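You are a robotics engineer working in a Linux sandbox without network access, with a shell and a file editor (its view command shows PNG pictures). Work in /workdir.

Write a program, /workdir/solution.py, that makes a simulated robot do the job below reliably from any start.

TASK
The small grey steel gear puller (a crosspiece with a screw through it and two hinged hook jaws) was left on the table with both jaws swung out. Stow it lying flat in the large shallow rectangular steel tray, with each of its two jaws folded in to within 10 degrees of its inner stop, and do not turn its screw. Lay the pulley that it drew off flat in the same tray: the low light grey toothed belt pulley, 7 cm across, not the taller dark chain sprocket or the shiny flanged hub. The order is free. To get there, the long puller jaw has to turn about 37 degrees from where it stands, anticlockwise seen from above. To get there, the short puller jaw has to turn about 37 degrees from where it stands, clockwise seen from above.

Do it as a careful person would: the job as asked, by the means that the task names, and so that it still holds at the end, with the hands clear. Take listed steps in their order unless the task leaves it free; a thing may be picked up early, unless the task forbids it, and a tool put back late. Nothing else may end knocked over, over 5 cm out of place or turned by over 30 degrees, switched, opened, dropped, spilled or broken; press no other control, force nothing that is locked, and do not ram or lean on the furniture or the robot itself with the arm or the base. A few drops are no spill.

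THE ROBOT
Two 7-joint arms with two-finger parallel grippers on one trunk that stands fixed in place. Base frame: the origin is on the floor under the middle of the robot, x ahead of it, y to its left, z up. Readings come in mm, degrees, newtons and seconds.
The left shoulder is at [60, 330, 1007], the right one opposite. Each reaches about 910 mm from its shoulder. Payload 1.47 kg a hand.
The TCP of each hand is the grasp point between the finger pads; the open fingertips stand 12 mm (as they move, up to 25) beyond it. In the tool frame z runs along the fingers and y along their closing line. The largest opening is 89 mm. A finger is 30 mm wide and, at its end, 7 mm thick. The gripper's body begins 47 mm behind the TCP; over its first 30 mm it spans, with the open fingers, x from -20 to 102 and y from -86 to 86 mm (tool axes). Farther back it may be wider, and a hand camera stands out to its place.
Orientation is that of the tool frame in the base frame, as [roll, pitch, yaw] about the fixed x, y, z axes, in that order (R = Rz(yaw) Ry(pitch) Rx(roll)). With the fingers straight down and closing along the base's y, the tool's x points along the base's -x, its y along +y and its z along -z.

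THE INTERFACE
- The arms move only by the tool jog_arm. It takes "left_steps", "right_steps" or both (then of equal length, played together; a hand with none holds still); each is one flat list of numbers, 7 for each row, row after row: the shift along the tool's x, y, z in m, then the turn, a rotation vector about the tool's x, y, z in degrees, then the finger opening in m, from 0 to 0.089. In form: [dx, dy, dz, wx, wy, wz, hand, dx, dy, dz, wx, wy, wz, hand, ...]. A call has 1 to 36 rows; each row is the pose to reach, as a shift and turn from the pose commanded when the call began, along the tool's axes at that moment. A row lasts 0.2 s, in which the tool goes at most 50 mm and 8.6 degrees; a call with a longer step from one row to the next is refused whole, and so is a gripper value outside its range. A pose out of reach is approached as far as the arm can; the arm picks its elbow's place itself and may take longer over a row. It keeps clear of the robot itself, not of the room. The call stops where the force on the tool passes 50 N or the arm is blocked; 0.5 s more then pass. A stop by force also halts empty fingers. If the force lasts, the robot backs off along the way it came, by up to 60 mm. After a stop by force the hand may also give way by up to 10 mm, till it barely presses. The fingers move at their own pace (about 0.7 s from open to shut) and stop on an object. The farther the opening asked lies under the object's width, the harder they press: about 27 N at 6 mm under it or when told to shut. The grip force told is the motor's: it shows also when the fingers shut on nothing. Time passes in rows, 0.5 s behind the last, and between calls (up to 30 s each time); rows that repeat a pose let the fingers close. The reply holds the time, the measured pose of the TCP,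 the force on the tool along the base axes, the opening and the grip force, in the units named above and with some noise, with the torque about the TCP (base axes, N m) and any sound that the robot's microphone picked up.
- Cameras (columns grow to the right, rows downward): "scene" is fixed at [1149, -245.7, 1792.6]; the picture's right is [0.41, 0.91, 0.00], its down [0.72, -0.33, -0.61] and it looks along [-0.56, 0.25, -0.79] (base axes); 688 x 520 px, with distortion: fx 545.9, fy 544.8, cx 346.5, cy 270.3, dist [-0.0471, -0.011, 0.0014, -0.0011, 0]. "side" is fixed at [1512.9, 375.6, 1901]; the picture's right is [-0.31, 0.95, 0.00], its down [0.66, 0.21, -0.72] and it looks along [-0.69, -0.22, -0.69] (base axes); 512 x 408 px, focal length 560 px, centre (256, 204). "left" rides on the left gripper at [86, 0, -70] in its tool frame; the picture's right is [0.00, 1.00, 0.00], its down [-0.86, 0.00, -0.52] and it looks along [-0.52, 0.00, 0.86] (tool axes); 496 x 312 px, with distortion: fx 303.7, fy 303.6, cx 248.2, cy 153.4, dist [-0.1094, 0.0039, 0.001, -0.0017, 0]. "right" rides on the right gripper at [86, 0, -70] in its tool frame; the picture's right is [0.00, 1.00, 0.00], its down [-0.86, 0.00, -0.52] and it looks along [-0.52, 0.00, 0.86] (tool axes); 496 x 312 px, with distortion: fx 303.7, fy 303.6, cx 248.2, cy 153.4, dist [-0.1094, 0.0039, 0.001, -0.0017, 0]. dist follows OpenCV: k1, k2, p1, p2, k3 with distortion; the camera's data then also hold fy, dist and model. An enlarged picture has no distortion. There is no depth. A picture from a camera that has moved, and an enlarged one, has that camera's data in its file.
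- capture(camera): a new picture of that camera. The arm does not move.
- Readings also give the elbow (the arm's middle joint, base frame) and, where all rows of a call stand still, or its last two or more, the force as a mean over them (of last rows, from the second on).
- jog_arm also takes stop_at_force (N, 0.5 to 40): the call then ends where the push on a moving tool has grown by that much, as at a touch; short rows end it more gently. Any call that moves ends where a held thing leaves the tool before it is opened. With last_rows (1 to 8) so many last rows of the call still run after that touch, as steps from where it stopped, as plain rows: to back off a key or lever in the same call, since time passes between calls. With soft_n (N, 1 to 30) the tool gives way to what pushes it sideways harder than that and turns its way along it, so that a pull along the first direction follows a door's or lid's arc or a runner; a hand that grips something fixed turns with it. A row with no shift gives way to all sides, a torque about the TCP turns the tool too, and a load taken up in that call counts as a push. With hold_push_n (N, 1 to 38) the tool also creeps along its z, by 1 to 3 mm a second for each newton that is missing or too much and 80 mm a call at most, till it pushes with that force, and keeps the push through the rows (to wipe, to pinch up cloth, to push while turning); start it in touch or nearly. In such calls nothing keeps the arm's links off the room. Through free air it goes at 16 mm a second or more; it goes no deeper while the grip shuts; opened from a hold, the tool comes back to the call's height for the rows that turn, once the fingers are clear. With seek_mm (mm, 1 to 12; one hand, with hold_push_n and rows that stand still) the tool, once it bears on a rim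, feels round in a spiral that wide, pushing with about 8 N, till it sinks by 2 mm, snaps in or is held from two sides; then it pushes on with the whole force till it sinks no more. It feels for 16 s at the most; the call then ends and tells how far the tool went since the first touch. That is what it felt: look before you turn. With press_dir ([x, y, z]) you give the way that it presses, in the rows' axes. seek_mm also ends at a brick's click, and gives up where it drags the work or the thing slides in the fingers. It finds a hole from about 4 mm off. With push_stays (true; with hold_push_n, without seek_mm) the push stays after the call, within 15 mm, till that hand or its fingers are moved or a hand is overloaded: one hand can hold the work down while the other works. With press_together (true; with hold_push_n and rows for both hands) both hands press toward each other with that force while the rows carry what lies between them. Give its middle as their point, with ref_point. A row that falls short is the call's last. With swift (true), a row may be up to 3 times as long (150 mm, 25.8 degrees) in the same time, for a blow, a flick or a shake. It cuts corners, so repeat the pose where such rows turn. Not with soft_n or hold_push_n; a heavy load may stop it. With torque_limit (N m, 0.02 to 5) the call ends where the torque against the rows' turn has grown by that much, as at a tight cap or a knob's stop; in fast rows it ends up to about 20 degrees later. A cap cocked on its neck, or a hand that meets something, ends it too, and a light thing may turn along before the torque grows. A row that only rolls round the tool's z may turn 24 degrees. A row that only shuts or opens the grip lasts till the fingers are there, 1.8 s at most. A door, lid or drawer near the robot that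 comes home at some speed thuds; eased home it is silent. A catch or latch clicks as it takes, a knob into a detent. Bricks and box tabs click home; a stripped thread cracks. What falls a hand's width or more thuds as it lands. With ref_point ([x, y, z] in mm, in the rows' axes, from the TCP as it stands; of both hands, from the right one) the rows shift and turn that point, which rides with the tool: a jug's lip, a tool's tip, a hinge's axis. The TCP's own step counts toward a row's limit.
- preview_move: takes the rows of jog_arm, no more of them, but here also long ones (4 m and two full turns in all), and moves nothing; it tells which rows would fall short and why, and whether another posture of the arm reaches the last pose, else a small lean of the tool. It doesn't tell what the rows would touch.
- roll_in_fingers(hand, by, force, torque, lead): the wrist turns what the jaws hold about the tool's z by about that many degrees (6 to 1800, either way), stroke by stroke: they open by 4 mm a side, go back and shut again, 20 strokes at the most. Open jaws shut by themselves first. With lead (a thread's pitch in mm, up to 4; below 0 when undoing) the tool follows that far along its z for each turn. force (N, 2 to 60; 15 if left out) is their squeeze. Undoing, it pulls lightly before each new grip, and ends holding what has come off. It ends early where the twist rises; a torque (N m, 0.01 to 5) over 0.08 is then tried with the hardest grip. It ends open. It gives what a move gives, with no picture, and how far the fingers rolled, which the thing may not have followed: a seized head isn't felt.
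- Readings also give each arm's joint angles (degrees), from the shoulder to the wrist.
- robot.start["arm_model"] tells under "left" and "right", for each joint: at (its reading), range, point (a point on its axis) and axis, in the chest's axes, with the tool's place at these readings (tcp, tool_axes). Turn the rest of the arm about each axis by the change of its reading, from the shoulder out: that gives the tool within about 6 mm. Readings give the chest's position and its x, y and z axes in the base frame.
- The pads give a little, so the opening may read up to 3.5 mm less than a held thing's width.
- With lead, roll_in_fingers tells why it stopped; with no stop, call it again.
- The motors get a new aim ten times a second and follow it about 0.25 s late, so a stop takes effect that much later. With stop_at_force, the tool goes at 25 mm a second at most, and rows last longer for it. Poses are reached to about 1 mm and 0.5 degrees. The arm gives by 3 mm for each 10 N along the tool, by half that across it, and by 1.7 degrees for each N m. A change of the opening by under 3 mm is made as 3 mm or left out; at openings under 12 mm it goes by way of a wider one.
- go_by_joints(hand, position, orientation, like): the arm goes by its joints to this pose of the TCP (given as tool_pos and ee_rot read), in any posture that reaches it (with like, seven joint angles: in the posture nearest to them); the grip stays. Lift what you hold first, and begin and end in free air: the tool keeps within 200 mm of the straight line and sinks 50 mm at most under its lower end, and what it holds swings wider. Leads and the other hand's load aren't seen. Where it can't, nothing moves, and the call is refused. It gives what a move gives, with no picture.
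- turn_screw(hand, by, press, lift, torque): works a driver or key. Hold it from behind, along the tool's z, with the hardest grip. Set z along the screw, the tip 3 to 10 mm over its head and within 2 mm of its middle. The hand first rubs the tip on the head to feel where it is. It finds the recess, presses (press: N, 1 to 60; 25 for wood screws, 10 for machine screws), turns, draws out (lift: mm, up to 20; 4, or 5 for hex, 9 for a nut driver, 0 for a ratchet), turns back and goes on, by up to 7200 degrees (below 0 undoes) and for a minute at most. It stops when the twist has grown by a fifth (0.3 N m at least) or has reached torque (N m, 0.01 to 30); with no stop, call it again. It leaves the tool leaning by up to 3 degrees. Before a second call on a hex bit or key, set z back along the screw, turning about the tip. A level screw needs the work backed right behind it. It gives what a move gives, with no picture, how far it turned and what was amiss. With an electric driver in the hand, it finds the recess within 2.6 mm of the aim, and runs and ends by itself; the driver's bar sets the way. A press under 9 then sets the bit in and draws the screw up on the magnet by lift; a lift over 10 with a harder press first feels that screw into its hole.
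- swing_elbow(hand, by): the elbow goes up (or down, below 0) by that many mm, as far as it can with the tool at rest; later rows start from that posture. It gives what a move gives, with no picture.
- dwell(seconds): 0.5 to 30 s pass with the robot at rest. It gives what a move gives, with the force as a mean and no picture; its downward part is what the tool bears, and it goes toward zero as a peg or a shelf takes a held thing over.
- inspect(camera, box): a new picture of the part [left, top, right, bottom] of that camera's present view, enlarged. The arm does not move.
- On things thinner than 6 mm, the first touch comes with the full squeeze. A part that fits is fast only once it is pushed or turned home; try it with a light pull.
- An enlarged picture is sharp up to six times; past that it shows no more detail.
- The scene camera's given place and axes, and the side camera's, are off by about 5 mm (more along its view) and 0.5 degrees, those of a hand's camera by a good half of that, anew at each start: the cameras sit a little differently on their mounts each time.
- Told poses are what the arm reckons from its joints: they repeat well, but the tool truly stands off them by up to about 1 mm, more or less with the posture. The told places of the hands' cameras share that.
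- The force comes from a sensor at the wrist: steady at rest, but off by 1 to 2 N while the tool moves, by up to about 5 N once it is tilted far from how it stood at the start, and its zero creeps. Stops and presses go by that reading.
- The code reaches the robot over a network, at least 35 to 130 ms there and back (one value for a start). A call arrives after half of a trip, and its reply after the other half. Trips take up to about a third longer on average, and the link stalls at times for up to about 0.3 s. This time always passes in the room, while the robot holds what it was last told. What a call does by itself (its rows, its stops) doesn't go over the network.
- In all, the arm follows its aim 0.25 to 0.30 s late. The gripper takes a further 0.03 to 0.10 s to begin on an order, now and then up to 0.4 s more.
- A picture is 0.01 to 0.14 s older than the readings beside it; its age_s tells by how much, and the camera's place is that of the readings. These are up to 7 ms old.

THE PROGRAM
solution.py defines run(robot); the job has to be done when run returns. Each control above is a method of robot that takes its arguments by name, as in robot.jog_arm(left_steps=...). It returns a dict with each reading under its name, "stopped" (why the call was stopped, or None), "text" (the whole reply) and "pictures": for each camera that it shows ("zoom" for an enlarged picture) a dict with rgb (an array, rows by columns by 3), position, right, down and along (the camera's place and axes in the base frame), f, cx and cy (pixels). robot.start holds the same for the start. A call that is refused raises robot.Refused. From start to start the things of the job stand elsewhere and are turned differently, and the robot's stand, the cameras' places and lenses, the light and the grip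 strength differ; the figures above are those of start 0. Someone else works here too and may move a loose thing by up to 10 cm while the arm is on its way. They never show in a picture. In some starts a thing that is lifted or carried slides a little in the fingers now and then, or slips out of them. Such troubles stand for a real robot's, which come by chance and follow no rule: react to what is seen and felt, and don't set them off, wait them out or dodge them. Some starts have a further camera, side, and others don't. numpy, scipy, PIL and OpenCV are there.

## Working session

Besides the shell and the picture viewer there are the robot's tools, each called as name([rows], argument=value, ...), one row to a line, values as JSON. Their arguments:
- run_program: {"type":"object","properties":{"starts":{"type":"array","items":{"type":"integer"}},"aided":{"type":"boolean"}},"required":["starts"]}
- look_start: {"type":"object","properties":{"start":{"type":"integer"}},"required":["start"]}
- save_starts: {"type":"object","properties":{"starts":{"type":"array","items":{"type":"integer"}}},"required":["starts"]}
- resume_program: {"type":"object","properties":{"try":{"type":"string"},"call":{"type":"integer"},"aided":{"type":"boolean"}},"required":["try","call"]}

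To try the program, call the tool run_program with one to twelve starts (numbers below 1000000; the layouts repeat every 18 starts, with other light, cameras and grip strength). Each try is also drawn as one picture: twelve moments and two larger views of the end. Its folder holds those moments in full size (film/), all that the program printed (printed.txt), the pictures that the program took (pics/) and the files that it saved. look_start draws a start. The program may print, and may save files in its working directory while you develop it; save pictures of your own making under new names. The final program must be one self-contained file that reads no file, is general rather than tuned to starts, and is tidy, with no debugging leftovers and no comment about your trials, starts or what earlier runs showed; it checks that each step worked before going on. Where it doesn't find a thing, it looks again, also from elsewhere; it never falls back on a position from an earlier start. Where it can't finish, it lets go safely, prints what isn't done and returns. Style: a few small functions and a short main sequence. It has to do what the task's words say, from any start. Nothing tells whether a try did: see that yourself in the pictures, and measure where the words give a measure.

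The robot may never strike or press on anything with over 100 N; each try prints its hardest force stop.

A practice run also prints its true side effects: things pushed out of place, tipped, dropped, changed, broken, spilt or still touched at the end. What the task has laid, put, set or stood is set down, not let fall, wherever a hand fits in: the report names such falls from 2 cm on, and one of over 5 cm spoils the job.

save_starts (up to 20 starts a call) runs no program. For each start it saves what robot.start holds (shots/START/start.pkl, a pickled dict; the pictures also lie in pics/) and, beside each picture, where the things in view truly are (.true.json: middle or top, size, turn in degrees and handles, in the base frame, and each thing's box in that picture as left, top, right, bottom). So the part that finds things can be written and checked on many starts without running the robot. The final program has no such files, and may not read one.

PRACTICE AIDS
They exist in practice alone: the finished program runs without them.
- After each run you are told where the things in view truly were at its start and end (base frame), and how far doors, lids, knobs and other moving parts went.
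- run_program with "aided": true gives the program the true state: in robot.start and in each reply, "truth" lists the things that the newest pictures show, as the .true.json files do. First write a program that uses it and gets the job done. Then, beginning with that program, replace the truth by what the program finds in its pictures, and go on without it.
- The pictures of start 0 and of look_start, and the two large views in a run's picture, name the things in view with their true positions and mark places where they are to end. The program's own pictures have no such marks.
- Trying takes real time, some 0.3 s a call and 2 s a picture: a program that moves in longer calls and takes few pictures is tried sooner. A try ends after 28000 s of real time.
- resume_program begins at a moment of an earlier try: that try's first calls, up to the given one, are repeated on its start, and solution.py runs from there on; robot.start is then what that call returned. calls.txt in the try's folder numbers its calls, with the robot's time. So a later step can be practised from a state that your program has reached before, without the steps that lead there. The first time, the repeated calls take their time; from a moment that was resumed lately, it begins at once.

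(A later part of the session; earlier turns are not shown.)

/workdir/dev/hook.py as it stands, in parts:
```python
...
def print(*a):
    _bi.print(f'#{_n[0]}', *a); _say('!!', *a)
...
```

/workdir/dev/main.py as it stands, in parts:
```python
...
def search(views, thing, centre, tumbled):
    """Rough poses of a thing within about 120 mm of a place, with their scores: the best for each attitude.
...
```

run_program(starts=[5,13,15], aided=true)

```text
start 5: the program ran to its end; ended at 881 s after 434 calls; force stops 0; side effects: puller was dropped, not set down; picture: runs/012_start5/film.png
truly, at the start (base frame, mm): two-jaw gear puller middle [620.0, 108.0, 871.0], turned -29.0 degrees; drip tray top [527.0, -321.0, 864.0], turned -172.0 degrees; long puller jaw middle [631.0, 61.0, 868.0], turned to 35.0 degrees (shut -4.0, open 45.0); short puller jaw middle [666.0, 117.0, 868.0], turned to 35.0 degrees (shut -4.0, open 45.0); toothed timing pulley middle [782.0, 122.0, 873.0], turned 124.0 degrees; split coupling cover middle [524.0, -40.0, 892.0], turned 0.0 degrees; pitted thin-wall tube middle [542.0, 304.0, 925.0], turned 0.0 degrees; black step pulley middle [528.0, 224.0, 888.0], turned 0.0 degrees; stainless drip tray middle [527.0, -321.0, 870.0], turned -172.0 degrees; puller forcing screw middle [577.0, 131.0, 868.0], turned to 1440.0 degrees (shut 0.0, open 6912.0); dark v-belt sheave middle [648.0, -46.0, 872.0], turned 0.0 degrees; wide steel tube middle [630.0, 310.0, 924.0], turned 0.0 degrees; flanged chain sprocket middle [631.0, 223.0, 887.0], turned 0.0 degrees; polished stepped shaft middle [673.0, 22.0, 873.0], turned 0.0 degrees; seamed steel pipe middle [712.0, 303.0, 925.0], turned 0.0 degrees
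truly, at the end (base frame, mm): two-jaw gear puller middle [619.0, 6.0, 897.0], turned -12.0 degrees; drip tray top [528.0, -321.0, 864.0], turned -172.0 degrees; long puller jaw middle [643.0, -35.0, 892.0], turned to 33.1 degrees (shut -4.0, open 45.0); short puller jaw middle [651.0, 14.0, 894.0], turned to -3.2 degrees (shut -4.0, open 45.0); toothed timing pulley middle [537.0, -391.0, 877.0], turned 118.0 degrees; stainless drip tray middle [528.0, -321.0, 870.0], turned -172.0 degrees; pitted thin-wall tube middle [542.0, 304.0, 925.0], turned 0.0 degrees; split coupling cover middle [524.0, -40.0, 892.0], turned 0.0 degrees; black step pulley middle [528.0, 224.0, 888.0], turned 0.0 degrees; wide steel tube middle [630.0, 310.0, 924.0], turned 0.0 degrees; dark v-belt sheave middle [648.0, -46.0, 872.0], turned 0.0 degrees; puller forcing screw middle [571.0, 16.0, 895.0], turned to 1434.8 degrees (shut 0.0, open 6912.0); flanged chain sprocket middle [631.0, 223.0, 887.0], turned 0.0 degrees; seamed steel pipe middle [712.0, 303.0, 925.0], turned 0.0 degrees
truly, parts that move: long puller jaw turns from -4 (shut) to 45 (open) degrees: 35 at the start, 26.1 to 39.7 on the way, 33.1 at the end; short puller jaw turns from -4 (shut) to 45 (open) degrees: 35 at the start, -3.2 to 35 on the way, -3.2 at the end; puller forcing screw turns from 0 (shut) to 6912 (open) degrees: 1440 at the start, 1434.8 to 1440.8 on the way, 1434.8 at the end; bearing inner ring turns from 0 (shut) to 360 (open) degrees: 0 at the start, 0 to 0 on the way, 0 at the end; black valve button slides from 0 (shut) to 4 (open) mm: -0 at the start, -0 to -0 on the way, -0 at the end; puller screw point slides from 0 (shut) to 24 (open) mm: 5 at the start, 5 to 5 on the way, 5 at the end

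start 13: the program ran to its end; ended at 812 s after 416 calls; force stops 0; side effects: bright shaft was pushed out of place; timing pulley was dropped, not set down; toothed timing pulley was let fall 6 cm into its place; picture: runs/012_start13/film.png
truly, at the start (base frame, mm): two-jaw gear puller middle [582.0, 115.0, 871.0], turned -84.0 degrees; drip tray top [574.0, -320.0, 864.0], turned -57.0 degrees; long puller jaw middle [550.0, 79.0, 868.0], turned to 35.0 degrees (shut -4.0, open 45.0); short puller jaw middle [615.0, 82.0, 868.0], turned to 35.0 degrees (shut -4.0, open 45.0); toothed timing pulley middle [690.0, 116.0, 873.0], turned -90.0 degrees; pitted thin-wall tube middle [542.0, 304.0, 925.0], turned 0.0 degrees; black step pulley middle [528.0, 224.0, 888.0], turned 0.0 degrees; puller forcing screw middle [577.0, 163.0, 870.0], turned to 1440.0 degrees (shut 0.0, open 6912.0); wide steel tube middle [630.0, 310.0, 924.0], turned 0.0 degrees; flanged chain sprocket middle [631.0, 223.0, 887.0], turned 0.0 degrees; split coupling cover middle [524.0, -40.0, 892.0], turned 0.0 degrees; seamed steel pipe middle [712.0, 303.0, 925.0], turned 0.0 degrees; polished stepped shaft middle [673.0, 22.0, 873.0], turned 0.0 degrees; dark v-belt sheave middle [648.0, -46.0, 872.0], turned 0.0 degrees; stainless drip tray middle [574.0, -320.0, 870.0], turned -57.0 degrees; narrow rusty pipe middle [788.0, 305.0, 925.0], turned 0.0 degrees
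truly, at the end (base frame, mm): two-jaw gear puller middle [590.0, -97.0, 871.0], turned -88.0 degrees; drip tray top [574.0, -320.0, 864.0], turned -57.0 degrees; long puller jaw middle [561.0, -131.0, 868.0], turned to 20.5 degrees (shut -4.0, open 45.0); short puller jaw middle [613.0, -131.0, 868.0], turned to 16.8 degrees (shut -4.0, open 45.0); toothed timing pulley middle [616.0, 40.0, 873.0], turned 164.0 degrees; polished stepped shaft middle [674.0, 122.0, 874.0], turned 0.0 degrees; split coupling cover middle [523.0, -40.0, 892.0], turned 0.0 degrees; puller forcing screw middle [588.0, -48.0, 868.0], turned to 1441.4 degrees (shut 0.0, open 6912.0); dark v-belt sheave middle [649.0, -44.0, 872.0], turned 0.0 degrees; flanged chain sprocket middle [631.0, 223.0, 887.0], turned 0.0 degrees; black step pulley middle [528.0, 225.0, 888.0], turned 0.0 degrees; pitted thin-wall tube middle [542.0, 304.0, 925.0], turned 0.0 degrees; wide steel tube middle [630.0, 310.0, 924.0], turned 0.0 degrees; bearing inner ring middle [787.0, -29.0, 892.0], turned to 0.0 degrees (shut 0.0, open 360.0); black pillow block bearing middle [787.0, -27.0, 893.0], turned 0.0 degrees; seamed steel pipe middle [712.0, 303.0, 925.0], turned 0.0 degrees
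truly, parts that move: long puller jaw turns from -4 (shut) to 45 (open) degrees: 35 at the start, 20.4 to 35 on the way, 20.5 at the end; short puller jaw turns from -4 (shut) to 45 (open) degrees: 35 at the start, 16.8 to 35 on the way, 16.8 at the end; puller forcing screw turns from 0 (shut) to 6912 (open) degrees: 1440 at the start, 1440 to 1441.4 on the way, 1441.4 at the end; bearing inner ring turns from 0 (shut) to 360 (open) degrees: 0 at the start, 0 to 0 on the way, 0 at the end; black valve button slides from 0 (shut) to 4 (open) mm: -0 at the start, -0 to -0 on the way, -0 at the end; puller screw point slides from 0 (shut) to 24 (open) mm: 5 at the start, 5 to 5 on the way, 5 at the end

start 15: the program ran to its end; ended at 728 s after 343 calls; force stops 0; side effects: puller was dropped, not set down; picture: runs/012_start15/film.png
truly, at the start (base frame, mm): two-jaw gear puller middle [479.0, 193.0, 871.0], turned -19.0 degrees; drip tray top [552.0, -223.0, 864.0], turned 88.0 degrees; long puller jaw middle [497.0, 149.0, 868.0], turned to 33.1 degrees (shut -4.0, open 45.0); short puller jaw middle [523.0, 209.0, 868.0], turned to 35.0 degrees (shut -4.0, open 45.0); toothed timing pulley middle [705.0, 205.0, 873.0], turned 35.0 degrees; pitted thin-wall tube middle [542.0, 404.0, 925.0], turned 0.0 degrees; split coupling cover middle [524.0, 60.0, 892.0], turned 0.0 degrees; black step pulley middle [528.0, 324.0, 888.0], turned 0.0 degrees; wide steel tube middle [630.0, 410.0, 924.0], turned 0.0 degrees; puller forcing screw middle [432.0, 209.0, 868.0], turned to 1440.0 degrees (shut 0.0, open 6912.0); flanged chain sprocket middle [631.0, 323.0, 887.0], turned 0.0 degrees; stainless drip tray middle [552.0, -223.0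, 870.0], turned 88.0 degrees; seamed steel pipe middle [712.0, 403.0, 925.0], turned 0.0 degrees; dark v-belt sheave middle [648.0, 54.0, 872.0], turned 0.0 degrees; polished stepped shaft middle [673.0, 122.0, 873.0], turned 0.0 degrees; narrow rusty pipe middle [788.0, 405.0, 925.0], turned 0.0 degrees
truly, at the end (base frame, mm): two-jaw gear puller middle [584.0, 7.0, 871.0], turned -102.0 degrees; drip tray top [552.0, -223.0, 864.0], turned 88.0 degrees; long puller jaw middle [539.0, -15.0, 868.0], turned to 44.8 degrees (shut -4.0, open 45.0); short puller jaw middle [603.0, -33.0, 868.0], turned to 29.5 degrees (shut -4.0, open 45.0); toothed timing pulley middle [632.0, 234.0, 873.0], turned -45.0 degrees; pitted thin-wall tube middle [542.0, 404.0, 925.0], turned 0.0 degrees; flanged chain sprocket middle [631.0, 323.0, 887.0], turned 0.0 degrees; black step pulley middle [528.0, 324.0, 888.0], turned 0.0 degrees; wide steel tube middle [630.0, 410.0, 924.0], turned 0.0 degrees; seamed steel pipe middle [712.0, 403.0, 925.0], turned 0.0 degrees; polished stepped shaft middle [673.0, 120.0, 873.0], turned 0.0 degrees; narrow rusty pipe middle [788.0, 405.0, 925.0], turned 0.0 degrees; bright flanged hub middle [798.0, 332.0, 886.0], turned 0.0 degrees; split coupling cover middle [523.0, 59.0, 892.0], turned 0.0 degrees; puller forcing screw middle [594.0, 55.0, 868.0], turned to 1444.4 degrees (shut 0.0, open 6912.0); dark v-belt sheave middle [648.0, 58.0, 872.0], turned -1.0 degrees
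truly, parts that move: long puller jaw turns from -4 (shut) to 45 (open) degrees: 33.1 at the start, 27.3 to 44.8 on the way, 44.8 at the end; short puller jaw turns from -4 (shut) to 45 (open) degrees: 35 at the start, 29.5 to 41.8 on the way, 29.5 at the end; puller forcing screw turns from 0 (shut) to 6912 (open) degrees: 1440 at the start, 1439.8 to 1444.4 on the way, 1444.4 at the end; bearing inner ring turns from 0 (shut) to 360 (open) degrees: 0 at the start, 0 to 0 on the way, 0 at the end; black valve button slides from 0 (shut) to 4 (open) mm: -0 at the start, -0 to -0 on the way, -0 at the end; puller screw point slides from 0 (shut) to 24 (open) mm: 5 at the start, 5 to 5 on the way, 5 at the end
```

```bash
cd /workdir && cat > dr.py <<'EOF'
import re,sys,glob
for run in sorted(r for a in sys.argv[1:] for r in glob.glob(f'runs/{a}*')):
    print(run); last=''
    for l in open(run+'/log.txt'):
        m=re.search(r'sightings (v\d+) \d+ (\w+) (T?) -> (.*)',l)
        if m:
            F=re.findall(r'\[([\d.]+) <\(([-\d.]+),([-\d.]+)\)',m[4]); name=m[2]
            far=[f[0] for f in F if abs(complex(float(f[1])-float(F[0][1]),float(f[2])-float(F[0][2])))>12]
            last=f'{m[1]}{m[3]} {F[0][0] if F else None}/{far[0] if far else "-"}'
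        if 'plan_move' in l and '->' in l: plan=l.split('->')[1].strip()[:40]
        if 'RESULT' in l:
            t=re.search(name+r' (\[[^]]*\] y\S+ t\d+)',l); j=re.search(r'screw (.*)',l)
            h=re.sub(r'\.\d+','',l.split('RESULT')[1].split('  puller [')[0]).strip()
            print(' ',l.split()[1],last,h,'| TRUE '+t[1] if t else plan,re.sub(r'\.\d+','',j[1]) if j and name=='puller' else '')
EOF
python3 dr.py 012
```

```text
runs/012_start13
  #113 v38 0.91/0.32 0 puller <(590,-96) y-87 b0 t(0,0) n315> [20 17] | TRUE [590, -97, 871] y-88 t0 [20, 16, 1441]
  #122 v41 0.93/0.34 0 puller <(590,-96) y-87 b0 t(0,0) n315> [20 17] | TRUE [590, -97, 871] y-88 t0 [20, 16, 1441]
  #131 v44 0.92/0.34 0 puller <(591,-96) y-87 b0 t(0,0) n315> [20 17] | TRUE [590, -97, 871] y-88 t0 [20, 16, 1441]
  #140 v47 0.92/0.33 0 puller <(590,-96) y-87 b0 t(0,0) n315> [20 17] | TRUE [590, -97, 871] y-88 t0 [20, 16, 1441]
  #149 v50 0.91/0.32 0 puller <(591,-96) y-87 b0 t(0,0) n315> [20 17] | TRUE [590, -97, 871] y-88 t0 [20, 16, 1441]
  #158 v53 0.91/0.29 0 puller <(591,-96) y-87 b0 t(0,0) n315> [20 17] | TRUE [590, -97, 871] y-88 t0 [20, 16, 1441]
  #187 v63T 0.69/0.54 0 pulley <(650,-124) y0 b12 t(-10,19) n236> | TRUE [654, -123, 885] y-105 t21 
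  #207 v68 0.68/- 1 pulley <(628,-285) y0 b4 t(0,0) n236> | TRUE [626, -286, 877] y-172 t0 
  #229 v74 0.82/- 0 pulley <(659,-62) y0 b23 t(0,1) n236> | TRUE [658, -64, 897] y-141 t0 
  #249 v79 0.67/- 1 pulley <(627,-284) y0 b4 t(0,0) n236> | TRUE [626, -285, 877] y139 t0 
  #271 v85 0.76/- 0 pulley <(634,-215) y0 b4 t(0,0) n236> | TRUE [633, -216, 877] y152 t0 
  #306 v95T 0.79/0.61 0 pulley <(665,-20) y0 b23 t(5,-1) n236> | TRUE [664, -23, 897] y145 t0 
  #326 v100 0.69/- 1 pulley <(629,-285) y0 b4 t(0,0) n236> | TRUE [628, -287, 877] y-178 t0 
  #355 v110T 0.79/0.48 0 pulley <(669,-92) y0 b17 t(29,11) n236> | TRUE [670, -100, 889] y-158 t31 
  #375 v115 0.65/- 1 pulley <(628,-284) y0 b4 t(0,0) n236> | TRUE [626, -286, 877] y130 t0 
  #398 v121T 0.80/0.62 0 pulley <(624,13) y0 b14 t(-24,-9) n236> | TRUE [622, 19, 887] y170 t25 
  #409 v121T 0.80/0.62 !! the fingers did not close on the pulley as they should [22.44 right g(0 l0 r0 h21) 20.00 (627.1 
  #416 v125 0.70/- 1 pulley <(616,40) y0 b0 t(0,0) n236> | TRUE [616, 40, 873] y164 t0 
runs/012_start15
  #114 v38 0.89/0.37 0 puller <(639,-47) y-10 b0 t(0,0) n315> [41 34] | TRUE [640, -47, 871] y-10 t0 [41, 34, 1439]
  #132 v42 0.93/0.28 0 puller <(607,-28) y2 b0 t(0,0) n315> [42 40] | TRUE [608, -29, 871] y3 t0 [42, 37, 1442]
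  #156 v48 0.84/0.36 0 puller <(583,7) y-102 b0 t(0,0) n315> [45 29] | TRUE [584, 7, 871] y-102 t0 [44, 29, 1444]
  #169 v51 0.82/0.33 0 puller <(583,7) y-102 b0 t(0,0) n315> [44 30] | TRUE [584, 7, 871] y-102 t0 [44, 29, 1444]
  #182 v54 0.82/0.44 0 puller <(583,7) y-102 b0 t(0,0) n315> [45 30] | TRUE [584, 7, 871] y-102 t0 [44, 29, 1444]
  #195 v57 0.83/0.34 0 puller <(583,7) y-102 b0 t(0,0) n315> [45 29] | TRUE [584, 7, 871] y-102 t0 [44, 29, 1444]
  #217 v62 0.68/- 0 pulley <(581,-204) y0 b4 t(0,0) n236> | TRUE [582, -204, 877] y53 t0 
  #243 v68 0.64/- 0 pulley <(661,-51) y0 b0 t(0,0) n236> | TRUE [662, -51, 873] y91 t0 
  #266 v74T 0.74/0.57 0 pulley <(581,155) y0 b11 t(-19,1) n236> | TRUE [582, 160, 885] y-178 t21 
  #272 v74T 0.74/0.57 !! the pulley is no longer where it was [18.90 left g(0 l8 r0 h23) -76.00 (542.1 
  #281 v80 0.73/- 1 pulley <(629,234) y0 b0 t(0,0) n236> | TRUE [630, 235, 873] y-45 t0 
  #302 v84 0.73/- 0 pulley <(630,234) y0 b0 t(0,0) n236> | TRUE [631, 235, 873] y-45 t0 
  #323 v88 0.73/- 0 pulley <(631,234) y0 b0 t(0,0) n236> | TRUE [632, 235, 873] y-45 t0 
  #343 v92 0.74/- 0 pulley <(631,234) y0 b0 t(0,0) n236> | TRUE [632, 234, 873] y-45 t0 
runs/012_start5
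  #108 v37T 0.92/0.37 0 puller <(570,-206) y-72 b9 t(10,1) n315> [35 25] | TRUE [571, -207, 880] y-72 t8 [34, 22, 1440]
  #129 v42 0.88/0.31 1 puller <(512,-292) y-48 b4 t(0,0) n315> [34 30] | TRUE [513, -292, 875] y-48 t0 [34, 28, 1440]
  #150 v48T 0.89/0.29 0 puller <(569,-237) y-36 b8 t(5,-7) n315> [39 23] | TRUE [568, -238, 880] y-36 t9 [39, 21, 1438]
  #171 v53 0.86/0.40 1 puller <(511,-294) y-50 b4 t(0,0) n315> [39 26] | TRUE [512, -294, 875] y-50 t0 [39, 24, 1438]
  #205 v63T 0.36/0.30 lost | TRUE [616, -10, 904] y-3 t27 [26, 7, 1439]
  #229 v68 0.79/- 0 pulley <(503,-308) y0 b4 t(0,0) n236> | TRUE [504, -307, 877] y49 t0 
  #250 v74T 0.68/0.41 0 pulley <(582,-142) y0 b11 t(-20,-2) n236> | TRUE [582, -137, 885] y68 t21 
  #270 v79 0.83/- 1 pulley <(537,-392) y0 b4 t(0,0) n236> | TRUE [537, -391, 877] y82 t0 
  #299 v89T 0.72/- 0 pulley <(589,-237) y0 b10 t(2,-12) n236> | TRUE [587, -237, 885] y120 t13 
  #319 v94 0.80/- 1 pulley <(536,-392) y0 b4 t(0,0) n236> | TRUE [537, -391, 877] y150 t0 
  #348 v104T 0.80/0.55 0 pulley <(622,-100) y0 b14 t(24,-10) n236> | TRUE [620, -105, 887] y-148 t27 
  #368 v109 0.83/- 1 pulley <(536,-392) y0 b4 t(0,0) n236> | TRUE [537, -391, 877] y84 t0 
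  #391 v115T 0.70/0.48 0 pulley <(630,82) y0 b0 t(0,0) n211> | TRUE [630, 82, 873] y-179 t180 
  #414 v121T 0.80/0.52 0 pulley <(607,-92) y0 b14 t(19,-19) n211> | TRUE [603, -96, 887] y124 t154 
  #434 v126 0.72/- 1 pulley <(536,-391) y0 b4 t(0,0) n211> | TRUE [537, -391, 877] y118 t180 
```

```bash
cd /workdir; cat mk.sh; wc dev/main.py
```

```text
#!/bin/bash
cd /workdir
if [ "$1" = clean ]; then cp dev/main.py solution.py; else cat dev/main.py dev/hook.py $1 > solution.py; fi
python3 -m py_compile solution.py && (cd dev; python3 -c "import main")
 1062  6368 52297 dev/main.py
```

```bash
cd /workdir; sed -n 1,520p dev/main.py
```

```text
"""Stow the gear puller, with its jaws folded in, and the toothed pulley in the steel tray.

The hand cameras survey the bench from above. Stereo gives a height map of what stands on it, and
the three things of the job are found by their outlines. A thing that no single arm can both take
and bring to the tray is passed on by way of a free spot of the bench.

Lengths are in mm and angles in degrees. Places on the bench are complex numbers x + iy in the base
frame, and heights are counted from the bench top.
"""
from collections import namedtuple
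from functools import lru_cache
from itertools import product

import cv2
import numpy as np
from scipy import ndimage
from scipy.interpolate import interp1d
from scipy.optimize import least_squares, minimize
from scipy.spatial.transform import Rotation

BENCH_TOP = 860.0
TRAY_FLOOR = 4.0
OPEN = 89.0
CAMERA = np.array([86.0, 0.0, -70.0])   # in the tool frame
CAMERA_LEAN = 31.0                      # the lean of the hand at which its camera looks straight down
WRIST_BACK, WRIST_OFFSET = 247.0, 76.0  # the wrist's centre, behind the TCP and off the tool's axis
ARM_LENGTH = 641.0                      # from shoulder to wrist, a little short of stretched
JAW_STOP, JAW_SPLAYED, JAW_WIDEST = -4.0, 35.0, 45.0
MAP_CORNER, MAP_SHAPE, MAP_CELL = complex(-100, -1100), (1100, 640), 2.0
MAP_LEVELS = np.arange(0.0, 172.0, 4.0)
LEAST_TILT = 8.0                        # a thing that seems less tilted lies flat
LEAST_OBSTACLE = 12.0                   # lower bumps of the height map can't be told from noise


class Trouble(Exception):
    """A step did not work out."""


# ---------------------------------------------------------------- geometry

def turn(degrees):
    return np.exp(1j * np.radians(degrees))


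def wrap(degrees):
    return (degrees + 180) % 360 - 180


def rot(axis, degrees):
    return Rotation.from_euler(axis, degrees, degrees=True).as_matrix()


def attitude(yaw, tilt):
    """The axes of a thing that is turned by yaw and then tilted; tilt is a level rotation vector."""
    return Rotation.from_rotvec(vector(tilt), degrees=True).as_matrix() @ rot('z', yaw)


def vector(place, height=0.0):
    return np.stack(np.broadcast_arrays(np.real(place), np.imag(place), height), -1)


def xyz(place, height):
    return vector(place, BENCH_TOP + height)


def flat(point):
    return point[..., 0] + 1j * point[..., 1]


def lattice(xs, ys):
    return np.asarray(xs)[None, :] + 1j * np.asarray(ys)[:, None]


def edge(corners, height, dark=0.0, step=1.5):
    """Outline rows (place, outward normal, height, dark) along corners that run anticlockwise.

    dark, from -1 to 1, tells how surely the inside is the brighter or the darker side."""
    corners = [complex(*corner) for corner in corners]
    rows = []
    for a, b in zip(corners, corners[1:]):
        count = max(1, round(abs(b - a) / step))
        rows += [(a + (b - a) * k / count, -1j * (b - a) / abs(b - a), height, dark) for k in range(count)]
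    return np.array(rows)


def ring(centre, radius, height, dark=0.0, step=1.5):
    normals = turn(np.linspace(0, 360, int(2 * np.pi * radius / step), endpoint=False))
    return np.array([(centre + radius * normal, normal, height, dark) for normal in normals])


def posed(outline, yaw, tilt):
    """The places, normals and heights of an outline that is turned and tilted about its origin."""
    axes = attitude(yaw, tilt)
    points, tangents = vector(outline[:, 0], outline[:, 2].real) @ axes.T, flat(vector(1j * outline[:, 1]) @ axes.T)
    return flat(points), -1j * tangents / abs(tangents), points[:, 2]


def rectangle(x0, x1, y0, y1):
    return [(x0, y0), (x1, y0), (x1, y1), (x0, y1), (x0, y0)]


# ---------------------------------------------------------------- the hand

def hand_axes(heading, lean=0.0, roll=0.0):
    """Tool axes with the camera on the side of heading and the fingers pointing that way by lean."""
    return rot('z', heading) @ rot('x', 180 + roll) @ rot('y', lean)


def fingertip(opening):
    """How far the fingertips stand beyond the TCP; their links swing them forward as they shut."""
    return np.sqrt(55.0 ** 2 - (opening / 2 - 9) ** 2) - 30


@lru_cache(None)
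def hand_points(opening):
    """Points on the fingers, knuckles, body, camera and wrist, in the tool frame."""
    y, z = opening / 2, fingertip(opening)
    finger = [(16, y, y + 7, z), (8, y + 7, y + 14, z - 8), (16, y, y + 7, z - 20), (8, y + 7, y + 14, z - 25),
              (15, y, y + 19, z - 42), (8, y + 19, y + 33, z - 56), (8, y + 33, y + 46, z - 74)]
    slabs = [(-x, x, side * y0, side * y1, level) for x, y0, y1, level in finger for side in (-1, 1)]
    slabs += [(-25, 25, -52, 52, -47), (-28, 28, -52, 52, -75), (-31, 31, -52, 52, -100), (-34, 34, -50, 50, -125),
              (-38, 38, -48, 48, -150), (-56, -32, -16, 16, -80), (-56, -32, -16, 16, -118),
              (76, 110, -13, 13, -65), (36, 110, -13, 13, -95)]
    rows = np.vstack([edge(rectangle(*slab[:4]), slab[4], step=9) for slab in slabs] + [ring(0, 130, -195, step=20)])
    return vector(rows[:, 0], rows[:, 2].real)


Grip = namedtuple('Grip', 'heading lean roll place height opening cost')  # in the frame of the thing


def make_grip(heading, lean, roll, tips, width, opening, gap):
    """The grip whose fingertips, shut to width, have their middle at tips and end gap above the ground."""
    axes = hand_axes(heading, lean, roll)
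    ahead = axes[:, 2] * fingertip(width)
    lowest_corner = ahead[2] - 15 * abs(axes[2, 0]) - (opening / 2 + 7) * abs(axes[2, 1])
    return Grip(heading, lean, roll, tips - flat(ahead), gap - lowest_corner, opening,
                0.08 * abs(lean) + 0.6 * abs(roll) + 0.2 * gap ** 2)


def tilted(grip, tilt):
    """The grip, in level axes, that holds a tilted thing just as the given one holds it when it lies flat."""
    axes = attitude(0, tilt)
    point = axes @ vector(grip.place, grip.height)
    heading, roll, lean = Rotation.from_matrix(rot('x', 180) @ axes @ hand_axes(*grip[:3])).as_euler('ZXY', degrees=True)
    cost = grip.cost + 0.2 * abs(roll - grip.roll) if max(abs(roll), abs(lean)) < 48 else np.inf
    return Grip(-heading, lean, roll, flat(point), point[2], grip.opening, cost)


# ---------------------------------------------------------------- the things of the job

Pose = namedtuple('Pose', 'place yaw base tilt outline')  # base: the height of the origin, in the underside


class Thing:
    """What is known of a thing: its shape in its own frame, and how it lay when last seen."""
    is_round = False
    cell = 1.5
    view_height = 300.0

    def __init__(self):
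        self.lay(Pose(None, 0.0, 0.0, 0j, self.outlines[0]))
        self.missed_at = np.inf  # where a look from close by last failed to see it

    def lay(self, pose):
        self.place, self.yaw, self.base, self.tilt, self.outline = self.pose = pose

    def border(self):
        return edge(self.footprint, 0, step=8)[:, 0]

    def top(self):
        return self.base + self.height + abs(self.border()).max() * np.sin(np.radians(abs(self.tilt)))

    def on_bench(self, own):
        return self.place + own * turn(self.yaw)


class Tray(Thing):
    name, height, cell, view_height, least_score = 'tray', 20.0, 3.0, 380.0, 0.62
    yaws = np.arange(-90, 90, 1.5)
    footprint = rectangle(-110, 110, -150, 150)
    floor = rectangle(-97, 97, -137, 137)
    outlines = [np.vstack([edge(side, 18, step=3) for side in ([(109, -135), (109, 135)], [(95, 149), (-95, 149)],
                                                               [(-109, 135), (-109, -135)], [(-95, -149), (95, -149)])])]

    def holds(self, places):
        own = (places - self.place) / turn(self.yaw)
        return (abs(own.real) < 100) & (abs(own.imag) < 140)


class Pulley(Thing):
    name, height, width, is_round, least_score = 'pulley', 26.0, 71.0, True, 0.55
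    yaws = [0.0]
    footprint = [(corner.real, corner.imag) for corner in 36 * turn(np.arange(0, 361, 20))]
    outlines = [np.vstack([ring(0, 35.2, 25.3), ring(0, bore, 26, 0.6, 1.2)]) for bore in (17, 12.3)]  # its two faces
    grips = [make_grip(0, lean, 0, 16 * np.sin(np.radians(lean)), 71, 83, gap)
             for lean, gap in product((-20, -10, 0, 8, 15, 22, 30, 38), (3, 11))]


class Puller(Thing):
    """Its x runs along the screw towards the jaws. It is gripped by the block behind its crosspiece."""
    name, height, width, least_score = 'puller', 20.0, 41.0, 0.5
    yaws = np.arange(-180, 180, 3.0)
    footprint = [(-77, -12), (-18, -22), (5, -37), (60, -47), (69, 35), (7, 37), (-17, 22), (-77, 12), (-77, -12)]
    head = edge(rectangle(-77, -55, -8, 8), 0, step=8)[:, 0]
    outlines = [np.vstack([
        edge([(5, -37.4), (18, -37.4)], 15), edge([(18, 36.4), (7.3, 37.4), (6.6, 23)], 15),      # crosspiece
        edge([(5.3, -22), (5, -37)], 15, -0.6), edge([(18, -37), (18, 36)], 15, -0.6),
        ring(10.4 - 32j, 4.1, 16, 0.6), ring(11.7 + 30.6j, 4.1, 16, 0.6), ring(10 + 5.2j, 4, 20, 0.6),
        edge([(5.3, -19), (6, 0)], 15, 0.6), edge([(6.3, 10), (6.8, 21)], 15, 0.6),               # block
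        edge([(5.8, 22), (-16.8, 21.4)], 14, 0.6), edge([(-16.8, 21.2), (-17.7, -19.2)], 17),
        edge([(-17.7, -19.2), (-3.5, -19.4)], 14, 0.6), edge([(-3.5, -21.6), (5, -21.4)], 10, 0.6),
        edge([(-16.5, 15.4), (-6.5, 15.4), (-7, 4.8), (-16.5, 4.8)], 18, 0.6),
        edge([(-19, 3), (-60, 3)], 9, 0.6), edge([(-60, -3.2), (-19, -3.2)], 9, 0.6),             # screw
        edge([(-62, 6.5), (-77, 6.5), (-77, -7), (-62, -7)], 11, 0.6)])]
    # Pivot, sense of opening, and outline when splayed, of the long jaw and of the short one.
    jaw_shapes = [(10.4 - 32j, -1, edge([(24.5, -40), (48, -44), (59.5, -46.3), (62, -42), (51, -41), (50, -37),
                                         (27, -27)], 10, 0.6)),
                  (11.7 + 30.6j, 1, edge([(29, 21), (38, 23), (57, 29.5), (68.6, 30), (66, 35.2), (30, 35.3),
                                          (22, 34)], 10, 0.6))]
    grips = [make_grip(heading, sense * lean, roll, -12.5 - 0.25 * lean + 1j, 41, 56, gap)
             for (heading, sense), lean in product([(0, -1), (180, 1)], (0, 10, 20))
             for roll, gap in [(0, 8), *product((0, -5, 5, -10, 10, -16, 16), [2.5])]]

    def __init__(self):
        super().__init__()
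        self.jaws = [JAW_SPLAYED, JAW_SPLAYED]
        self.folded_width = 33.0  # what the fingers close to over its jaws: a little less at each further go

    def jaw_outline(self, index, angle):
        pivot, sense, rows = self.jaw_shapes[index]
        swing = turn(sense * (angle - JAW_SPLAYED))
        return np.column_stack([pivot + (rows[:, 0] - pivot) * swing, rows[:, 1] * swing, rows[:, 2:]])

    def is_folded(self):
        return max(self.jaws) < JAW_STOP + 6.5


FOLD_GRIPS = [make_grip(heading, 0, 0, 57 - 5j, OPEN, OPEN, 2.0) for heading in (-5, 175)]


# ---------------------------------------------------------------- pictures

class View:
    """A picture of a hand camera. mount is the camera's correction, which all its pictures share."""

    def __init__(self, picture, arm):
        grey = cv2.GaussianBlur(picture['rgb'].astype(np.float32).mean(2), (0, 0), 0.7)
        self.grey = np.clip(97 * np.log1p(grey / 20), 0, 255).astype(np.uint8)
        self.picture, self.mount = picture, arm.mount
        self.told_axes = np.array([picture['right'], picture['down'], picture['along']]).T
        self.clear = np.full(grey.shape, 255, np.uint8)
        for part in arm.parts_in_view():
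            cv2.fillConvexPoly(self.clear, cv2.convexHull(self.pixels(part).astype(np.int32)), 0)

    def pose(self, mount=None):
        mount = self.mount if mount is None else mount
        return (self.picture['position'] + self.told_axes @ mount[:3],
                self.told_axes @ Rotation.from_rotvec(mount[3:], degrees=True).as_matrix())

    @property
    def place(self):
        return flat(self.pose()[0])

    @property
    def height(self):
        return self.pose()[0][2] - BENCH_TOP

    def rays(self, points):
        position, axes = self.pose()
        return (points - position) @ axes

    def on_bench(self, rays, mount):
        position, axes = self.pose(mount)
        rays = rays @ axes.T
        return flat(position + rays * (BENCH_TOP - position[2]) / rays[:, 2:])

    def pixels(self, points):
        lens, rays = self.picture, self.rays(points)
        x, y = (np.clip(rays[..., k] / np.maximum(rays[..., 2], 1), -1.15, 1.15) for k in (0, 1))
        k1, k2, p1, p2, k3 = lens.get('dist', np.zeros(5))
        r2 = x * x + y * y
        gain = 1 + r2 * (k1 + r2 * (k2 + r2 * k3))
        u = lens['cx'] + lens['f'] * (x * gain + 2 * p1 * x * y + p2 * (r2 + 2 * x * x))
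        v = lens['cy'] + lens.get('fy', lens['f']) * (y * gain + p1 * (r2 + 2 * y * y) + 2 * p2 * x * y)
        return np.stack([u, v], -1).astype(np.float32) - 0.5

    def plan(self, places, height):
        """The picture laid onto a level grid of places, and where that grid is in sight."""
        pixels = self.pixels(xyz(places, height))
        return (cv2.remap(self.grey, pixels, None, cv2.INTER_LINEAR),
                cv2.remap(self.clear, pixels, None, cv2.INTER_LINEAR) == 255)

    def slopes(self, places, height, blur):
        """Directions towards the brighter side on such a grid: of length 1 at clear edges, else shorter."""
        grey, seen = self.plan(places, height)
        grey = cv2.GaussianBlur(grey.astype(np.float32), (0, 0), blur)
        slope = (cv2.Sobel(grey, -1, 1, 0) + 1j * cv2.Sobel(grey, -1, 0, 1)) / 8
        seen = cv2.erode(seen.astype(np.uint8), np.ones((7, 7)))
        return (slope / np.hypot(abs(slope), 2) * seen).astype(np.complex64), seen


def common_marks(a, b):
    """The rays, in each of two views, to marks on the bench top that both show."""
    places = (a.place + b.place) / 2 + lattice(np.arange(-260, 260), np.arange(-260, 260))
    (grey_a, seen_a), (grey_b, seen_b) = a.plan(places, 0), b.plan(places, 0)
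    fine = [np.clip(128 + 2 * (grey - cv2.GaussianBlur(grey.astype(np.float32), (0, 0), 6)), 0, 255).astype(np.uint8)
            for grey in (grey_a, grey_b)]
    both = cv2.erode((seen_a & seen_b).astype(np.uint8), np.ones((41, 41)), borderValue=0)
    marks = cv2.goodFeaturesToTrack(fine[0], 120, 0.002, 12, mask=both, blockSize=9)
    pairs = []
    if marks is not None:
        found, good, _ = cv2.calcOpticalFlowPyrLK(*fine, marks, None, winSize=(19, 19), maxLevel=1)
        near = (good[:, 0] > 0) & (np.linalg.norm(found - marks, axis=2)[:, 0] < 12)
        for pair in np.hstack([marks, found])[near]:
            patches = [cv2.getRectSubPix(grey, (19, 19), spot.tolist()) for grey, spot in zip(fine, pair)]
            if cv2.matchTemplate(*patches, cv2.TM_CCOEFF_NORMED)[0, 0] > 0.8:
                pairs.append(places[0, 0] + flat(pair))
    pairs = xyz(np.reshape(pairs, (-1, 2)), 0)
    return a.rays(pairs[:, 0]), b.rays(pairs[:, 1])


def fit_mount(marks):
    """The shift and turn of a camera on its mount that make all views agree on the bench's marks."""
    def misfit(mount):
        gaps = np.concatenate([a.on_bench(rays_a, mount) - b.on_bench(rays_b, mount) for a, b, rays_a, rays_b in marks])
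        return np.concatenate([gaps.real, gaps.imag, np.tile(mount / [100, 100, 100, 10, 10, 10], 10)])

    mount = np.zeros(6)
    if sum(len(rays) for _, _, rays, _ in marks) >= 60:
        for scale, loss in ((2.0, 'cauchy'), (0.8, 'arctan'), (0.4, 'arctan')):
            mount = least_squares(misfit, mount, loss=loss, f_scale=scale).x
    return mount


def stereo(a, b, cell=1.5):
    """Heights at which the rays of view a, to a grid of places on the bench top, meet something."""
    base, top = abs(b.place - a.place), MAP_LEVELS[-1]
    least = -int(base / 4 / cell)
    count = 16 * int((base * top / (a.height - top) / cell - least) / 16 + 1)
    half = int(280 / cell)
    step = cell * (b.place - a.place) / base
    places = a.place + step * lattice(np.arange(-half - count - least, half - least), np.arange(-half, half))
    (grey_a, seen_a), (grey_b, seen_b) = a.plan(places, 0), b.plan(places, 0)
    matcher = cv2.StereoSGBM_create(least, count, 5, P1=100, P2=800, disp12MaxDiff=1, preFilterCap=31,
                                    uniquenessRatio=8, speckleWindowSize=60, speckleRange=1,
                                    mode=cv2.STEREO_SGBM_MODE_HH4)
    shift = matcher.compute(grey_a, grey_b).astype(np.float32) / 16
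    rows, columns = np.indices(shift.shape)
    valid = (shift >= least) & seen_a & seen_b[rows, np.clip(columns - shift, 0, columns.max()).astype(int)]
    heights = a.height * shift * cell / (base + shift * cell)
    return np.where(valid, heights, np.nan).astype(np.float32), places[0, 0], step


TILTS = [0j, *np.vstack([ring(0, angle, 0, step=14) for angle in (13, 26, 38, 50)])[:, 0]]


def search(views, thing, centre, tumbled):
    """Rough poses of a thing within about 120 mm of a place, with their scores: the best for each attitude.

    A thing that has tumbled may be tilted, and may lie on top of others."""
    if tumbled:
        cell, levels, lifts, attitudes = 2.0, 36, 14, product(thing.outlines, thing.yaws[::2], TILTS)
    else:
        cell, levels, lifts, attitudes = thing.cell, 7, 2, product([thing.outline], thing.yaws, [0j])
    size, margin = int(250 / cell), int((abs(thing.border()).max() + thing.height) / cell)
    steps = cell * (np.arange(size + 2 * margin) - margin - size // 2)
    places, corners = centre + lattice(steps, steps), edge(thing.footprint, 0, step=100)
    once, twice = np.zeros((2, levels, *places.shape), np.complex64)
    for k in range(levels):
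        slopes, seen = map(np.array, zip(*(view.slopes(places, 5.0 * k, 0.7) for view in views)))
        once[k], twice[k] = (field.sum(0) / (seen.sum(0) + 0.5) for field in (slopes, slopes ** 2))

    @lru_cache(None)
    def answers(facing, dark):
        return (100 * (dark * once / facing + (1 - dark) * twice / facing ** 2).real).astype(np.int8)

    found = []
    for outline, yaw, tilt in attitudes:
        base = -posed(corners, yaw, tilt)[2].min()
        points, normals, heights = posed(outline[::3], yaw, tilt)
        cells = np.round([(base + heights) / 5, margin + points.imag / cell, margin + points.real / cell])
        total = np.zeros((lifts, size, size), np.int16)
        for (k, row, column), facing, dark in zip(cells.astype(int).T, np.angle(normals, deg=True), outline[::3, 3].real):
            part = answers(complex(turn(round(facing / 20) % 18 * 20)), float(dark))[max(k, 0):][:lifts]
            total[:len(part)] += part[:, row:row + size, column:column + size]
        lift, row, column = np.unravel_index(total.argmax(), total.shape)
        found.append((total.max() / len(points),
                      Pose(places[margin + row, margin + column], yaw, base + 5 * lift, tilt, outline)))
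    return found


def outline_scorer(views, thing, near):
    """A function that tells, from 0 to 1, how well the outline of a pose near that one fits the views."""
    cell, level, half = thing.cell / 3, near.base + near.outline[:, 2].real.mean(), abs(thing.border()).max() + 35
    places = near.place + lattice(np.arange(-half, half, cell), np.arange(-half, half, cell))
    fields = [(view.place, view.height, *view.slopes(places, level, 1.0)) for view in views]

    def score(pose):
        (points, normals, heights), dark = posed(pose.outline, pose.yaw, pose.tilt), pose.outline[:, 3].real
        total = in_sight = 0
        for eye, eye_height, slope, seen in fields:
            cast = eye + (pose.place + points - eye) * (eye_height - level) / (eye_height - heights - pose.base)
            cells = (cast - places[0, 0]) / cell
            across = ndimage.map_coordinates(slope, [cells.imag, cells.real], order=1) / normals
            total = total + (dark * across + (1 - dark) * across ** 2).real
            in_sight = in_sight + ndimage.map_coordinates(seen, [cells.imag, cells.real], order=0)
        least_in_sight = len(points) * (0.9 if len(views) > 1 else 0.1)
        return (total / np.maximum(in_sight, 1)).sum() / max(np.count_nonzero(in_sight), least_in_sight)
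    return score


def refine(views, thing, rough, level=True):
    """The score and pose of a close fit from a rough pose. Unless level, the height and the tilt are fitted too."""
    score = outline_scorer(views, thing, rough)
    free = np.eye(6)[[True, True, not thing.is_round, not level, not level, not level]]

    def pose(change):
        x, y, yaw, base, tilt_x, tilt_y = change @ free
        tilt = complex(tilt_x, tilt_y)
        place = rough.place + complex(x, y) + 1j * np.radians(1) * tilt * rough.outline[:, 2].real.mean()
        return Pose(place, rough.yaw + yaw, rough.base + base, rough.tilt + tilt, rough.outline)

    change = np.zeros(len(free))
    for size in (1.5, -1.0):
        simplex = change + size * np.eye(len(free) + 1, len(free), -1) * (free @ [1, 1, 1, 2, 3, 3])
        change = minimize(lambda x: -score(pose(x)), change, method='Nelder-Mead',
                          options={'initial_simplex': simplex, 'xatol': 0.1, 'fatol': 1e-3, 'maxfev': 300}).x
    return score(pose(change)), pose(change)


def sightings(views, thing, centres, others, tumbled):
    """The best fits (score, pose) of a thing around these places, best first. others is a height map of other things."""
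    found = [fit for centre in centres
             for fit in search([view for view in views if abs(view.place - centre) < 450] or views, thing, centre, tumbled)]
    roughs = []
    for _, pose in sorted(found, key=lambda fit: -fit[0]):
        points, _, heights = posed(pose.outline, pose.yaw, pose.tilt)
        is_other = np.median(pose.base + heights - others[map_cells(pose.place + points)]) < 4
        if not is_other and sum(abs(pose.place - rough.place) < 25 for rough in roughs) < 1 + 2 * tumbled:
            roughs.append(pose)
        if len(roughs) == 4 + 4 * tumbled:
            break
    fits = [refine(sorted(views, key=lambda view: abs(view.place - rough.place))[:4], thing, rough, level=False)
            for rough in roughs]
    return sorted(fits, key=lambda fit: -fit[0])


def measure_jaws(views, puller):
    score = outline_scorer(views, puller, puller.pose)
    angles = np.arange(JAW_STOP - 2, JAW_WIDEST + 2, 0.5)
    return [max(angles, key=lambda angle: score(puller.pose._replace(outline=puller.jaw_outline(index, angle))))
            for index in (0, 1)]


# ---------------------------------------------------------------- the arms

Load = namedtuple('Load', 'thing underside origin')  # underside: points in the tool frame; origin: the pose it was taken at


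class Arm:
    def __init__(self, robot, side):
        self.robot, self.side = robot, side
        model = robot.start['arm_model'][side]
        self.shoulder = np.add(model['point'][0], robot.start['chest position'])
        self.outward = np.sign(self.shoulder[1])
        self.mount, self.marks = np.zeros(6), []
        self.opening, self.load = OPEN, None
        self.read(robot.start)
        # Count the heading from the middle of the last joint's range, so that no turn crosses its ends.
        rough = self.bearing(flat(self.position)) + model['at'][6] * model['axis'][6][2]
        heading = rough + wrap(np.angle(flat(self.axes[:, 0]), deg=True) - rough)
        self.angles = np.array([heading, 0.0, 0.0])

    def read(self, reply):
        self.position = np.array(reply[self.side + '_tool_pos'], float)
        self.axes = Rotation.from_euler('xyz', reply[self.side + '_ee_rot'], degrees=True).as_matrix()
        self.width = reply[self.side + '_grip_width']

    def bearing(self, place):
        return np.angle(place - flat(self.shoulder), deg=True)

    def stretch(self, position, axes):
        """The least distance from shoulder to wrist with the tool at this pose."""
        to_wrist = position - WRIST_BACK * axes[:, 2] - self.shoulder
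        along = to_wrist @ axes[:, 2]
        return np.hypot(along, np.sqrt(np.maximum((to_wrist ** 2).sum(-1) - along ** 2, 0)) - WRIST_OFFSET)

    def within_reach(self, position, axes):
        """These tool axes, leant away from the shoulder as far as it takes to reach the position."""
        hinge = vector(-1j * turn(self.bearing(flat(position))))
        nudge = Rotation.from_rotvec(0.5 * hinge, degrees=True).as_matrix()
        for _ in range(70):
            if self.stretch(position, axes) <= ARM_LENGTH:
                break
            axes = nudge @ axes
        return axes

    def row(self, position, axes, opening):
        shift = self.axes.T @ (position - self.position) / 1000
        return [*shift, *Rotation.from_matrix(self.axes.T @ axes).as_rotvec(degrees=True), opening / 1000]

    def play(self, rows, **options):
        """Run rows; tell whether they were stopped."""
        reply = self.robot.jog_arm(**{self.side + '_steps': [float(x) for row in rows for x in row]}, **options)
        self.read(reply)
        return bool(reply['stopped'])

    def path(self, waypoints, stride):
        """Poses, one for each row, from the present pose through waypoints (x, y, z, heading, lean, roll)."""
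        waypoints = np.vstack([[*self.position, *self.angles], waypoints])
        marks = np.cumsum([0, *np.linalg.norm(np.diff(waypoints, axis=0) * [1, 1, 1, 4, 4, 4], axis=1) + 1e-3])
        shares = np.linspace(0, 1, 300)
        points, wanted = np.hsplit(interp1d(marks / marks[-1], waypoints, axis=0)(shares), 2)
        turns = Rotation.from_matrix([self.within_reach(p, hand_axes(*a)) for p, a in zip(points, wanted)])
        offset = (Rotation.from_matrix(self.axes) * turns[0].inv()).as_rotvec()
        turns = Rotation.from_rotvec((1 - shares[:, None]) * offset) * turns
        effort = np.cumsum(np.maximum(np.linalg.norm(np.diff(points, axis=0), axis=1) / stride,
                                      np.degrees((turns[1:] * turns[:-1].inv()).magnitude()) / 7))
        picks = 1 + np.searchsorted(effort, np.arange(0.5, effort[-1] - 0.1, 0.9))
        return [(points[k], turns[k].as_matrix(), wanted[k]) for k in (*picks.tolist(), len(points) - 1)]
```

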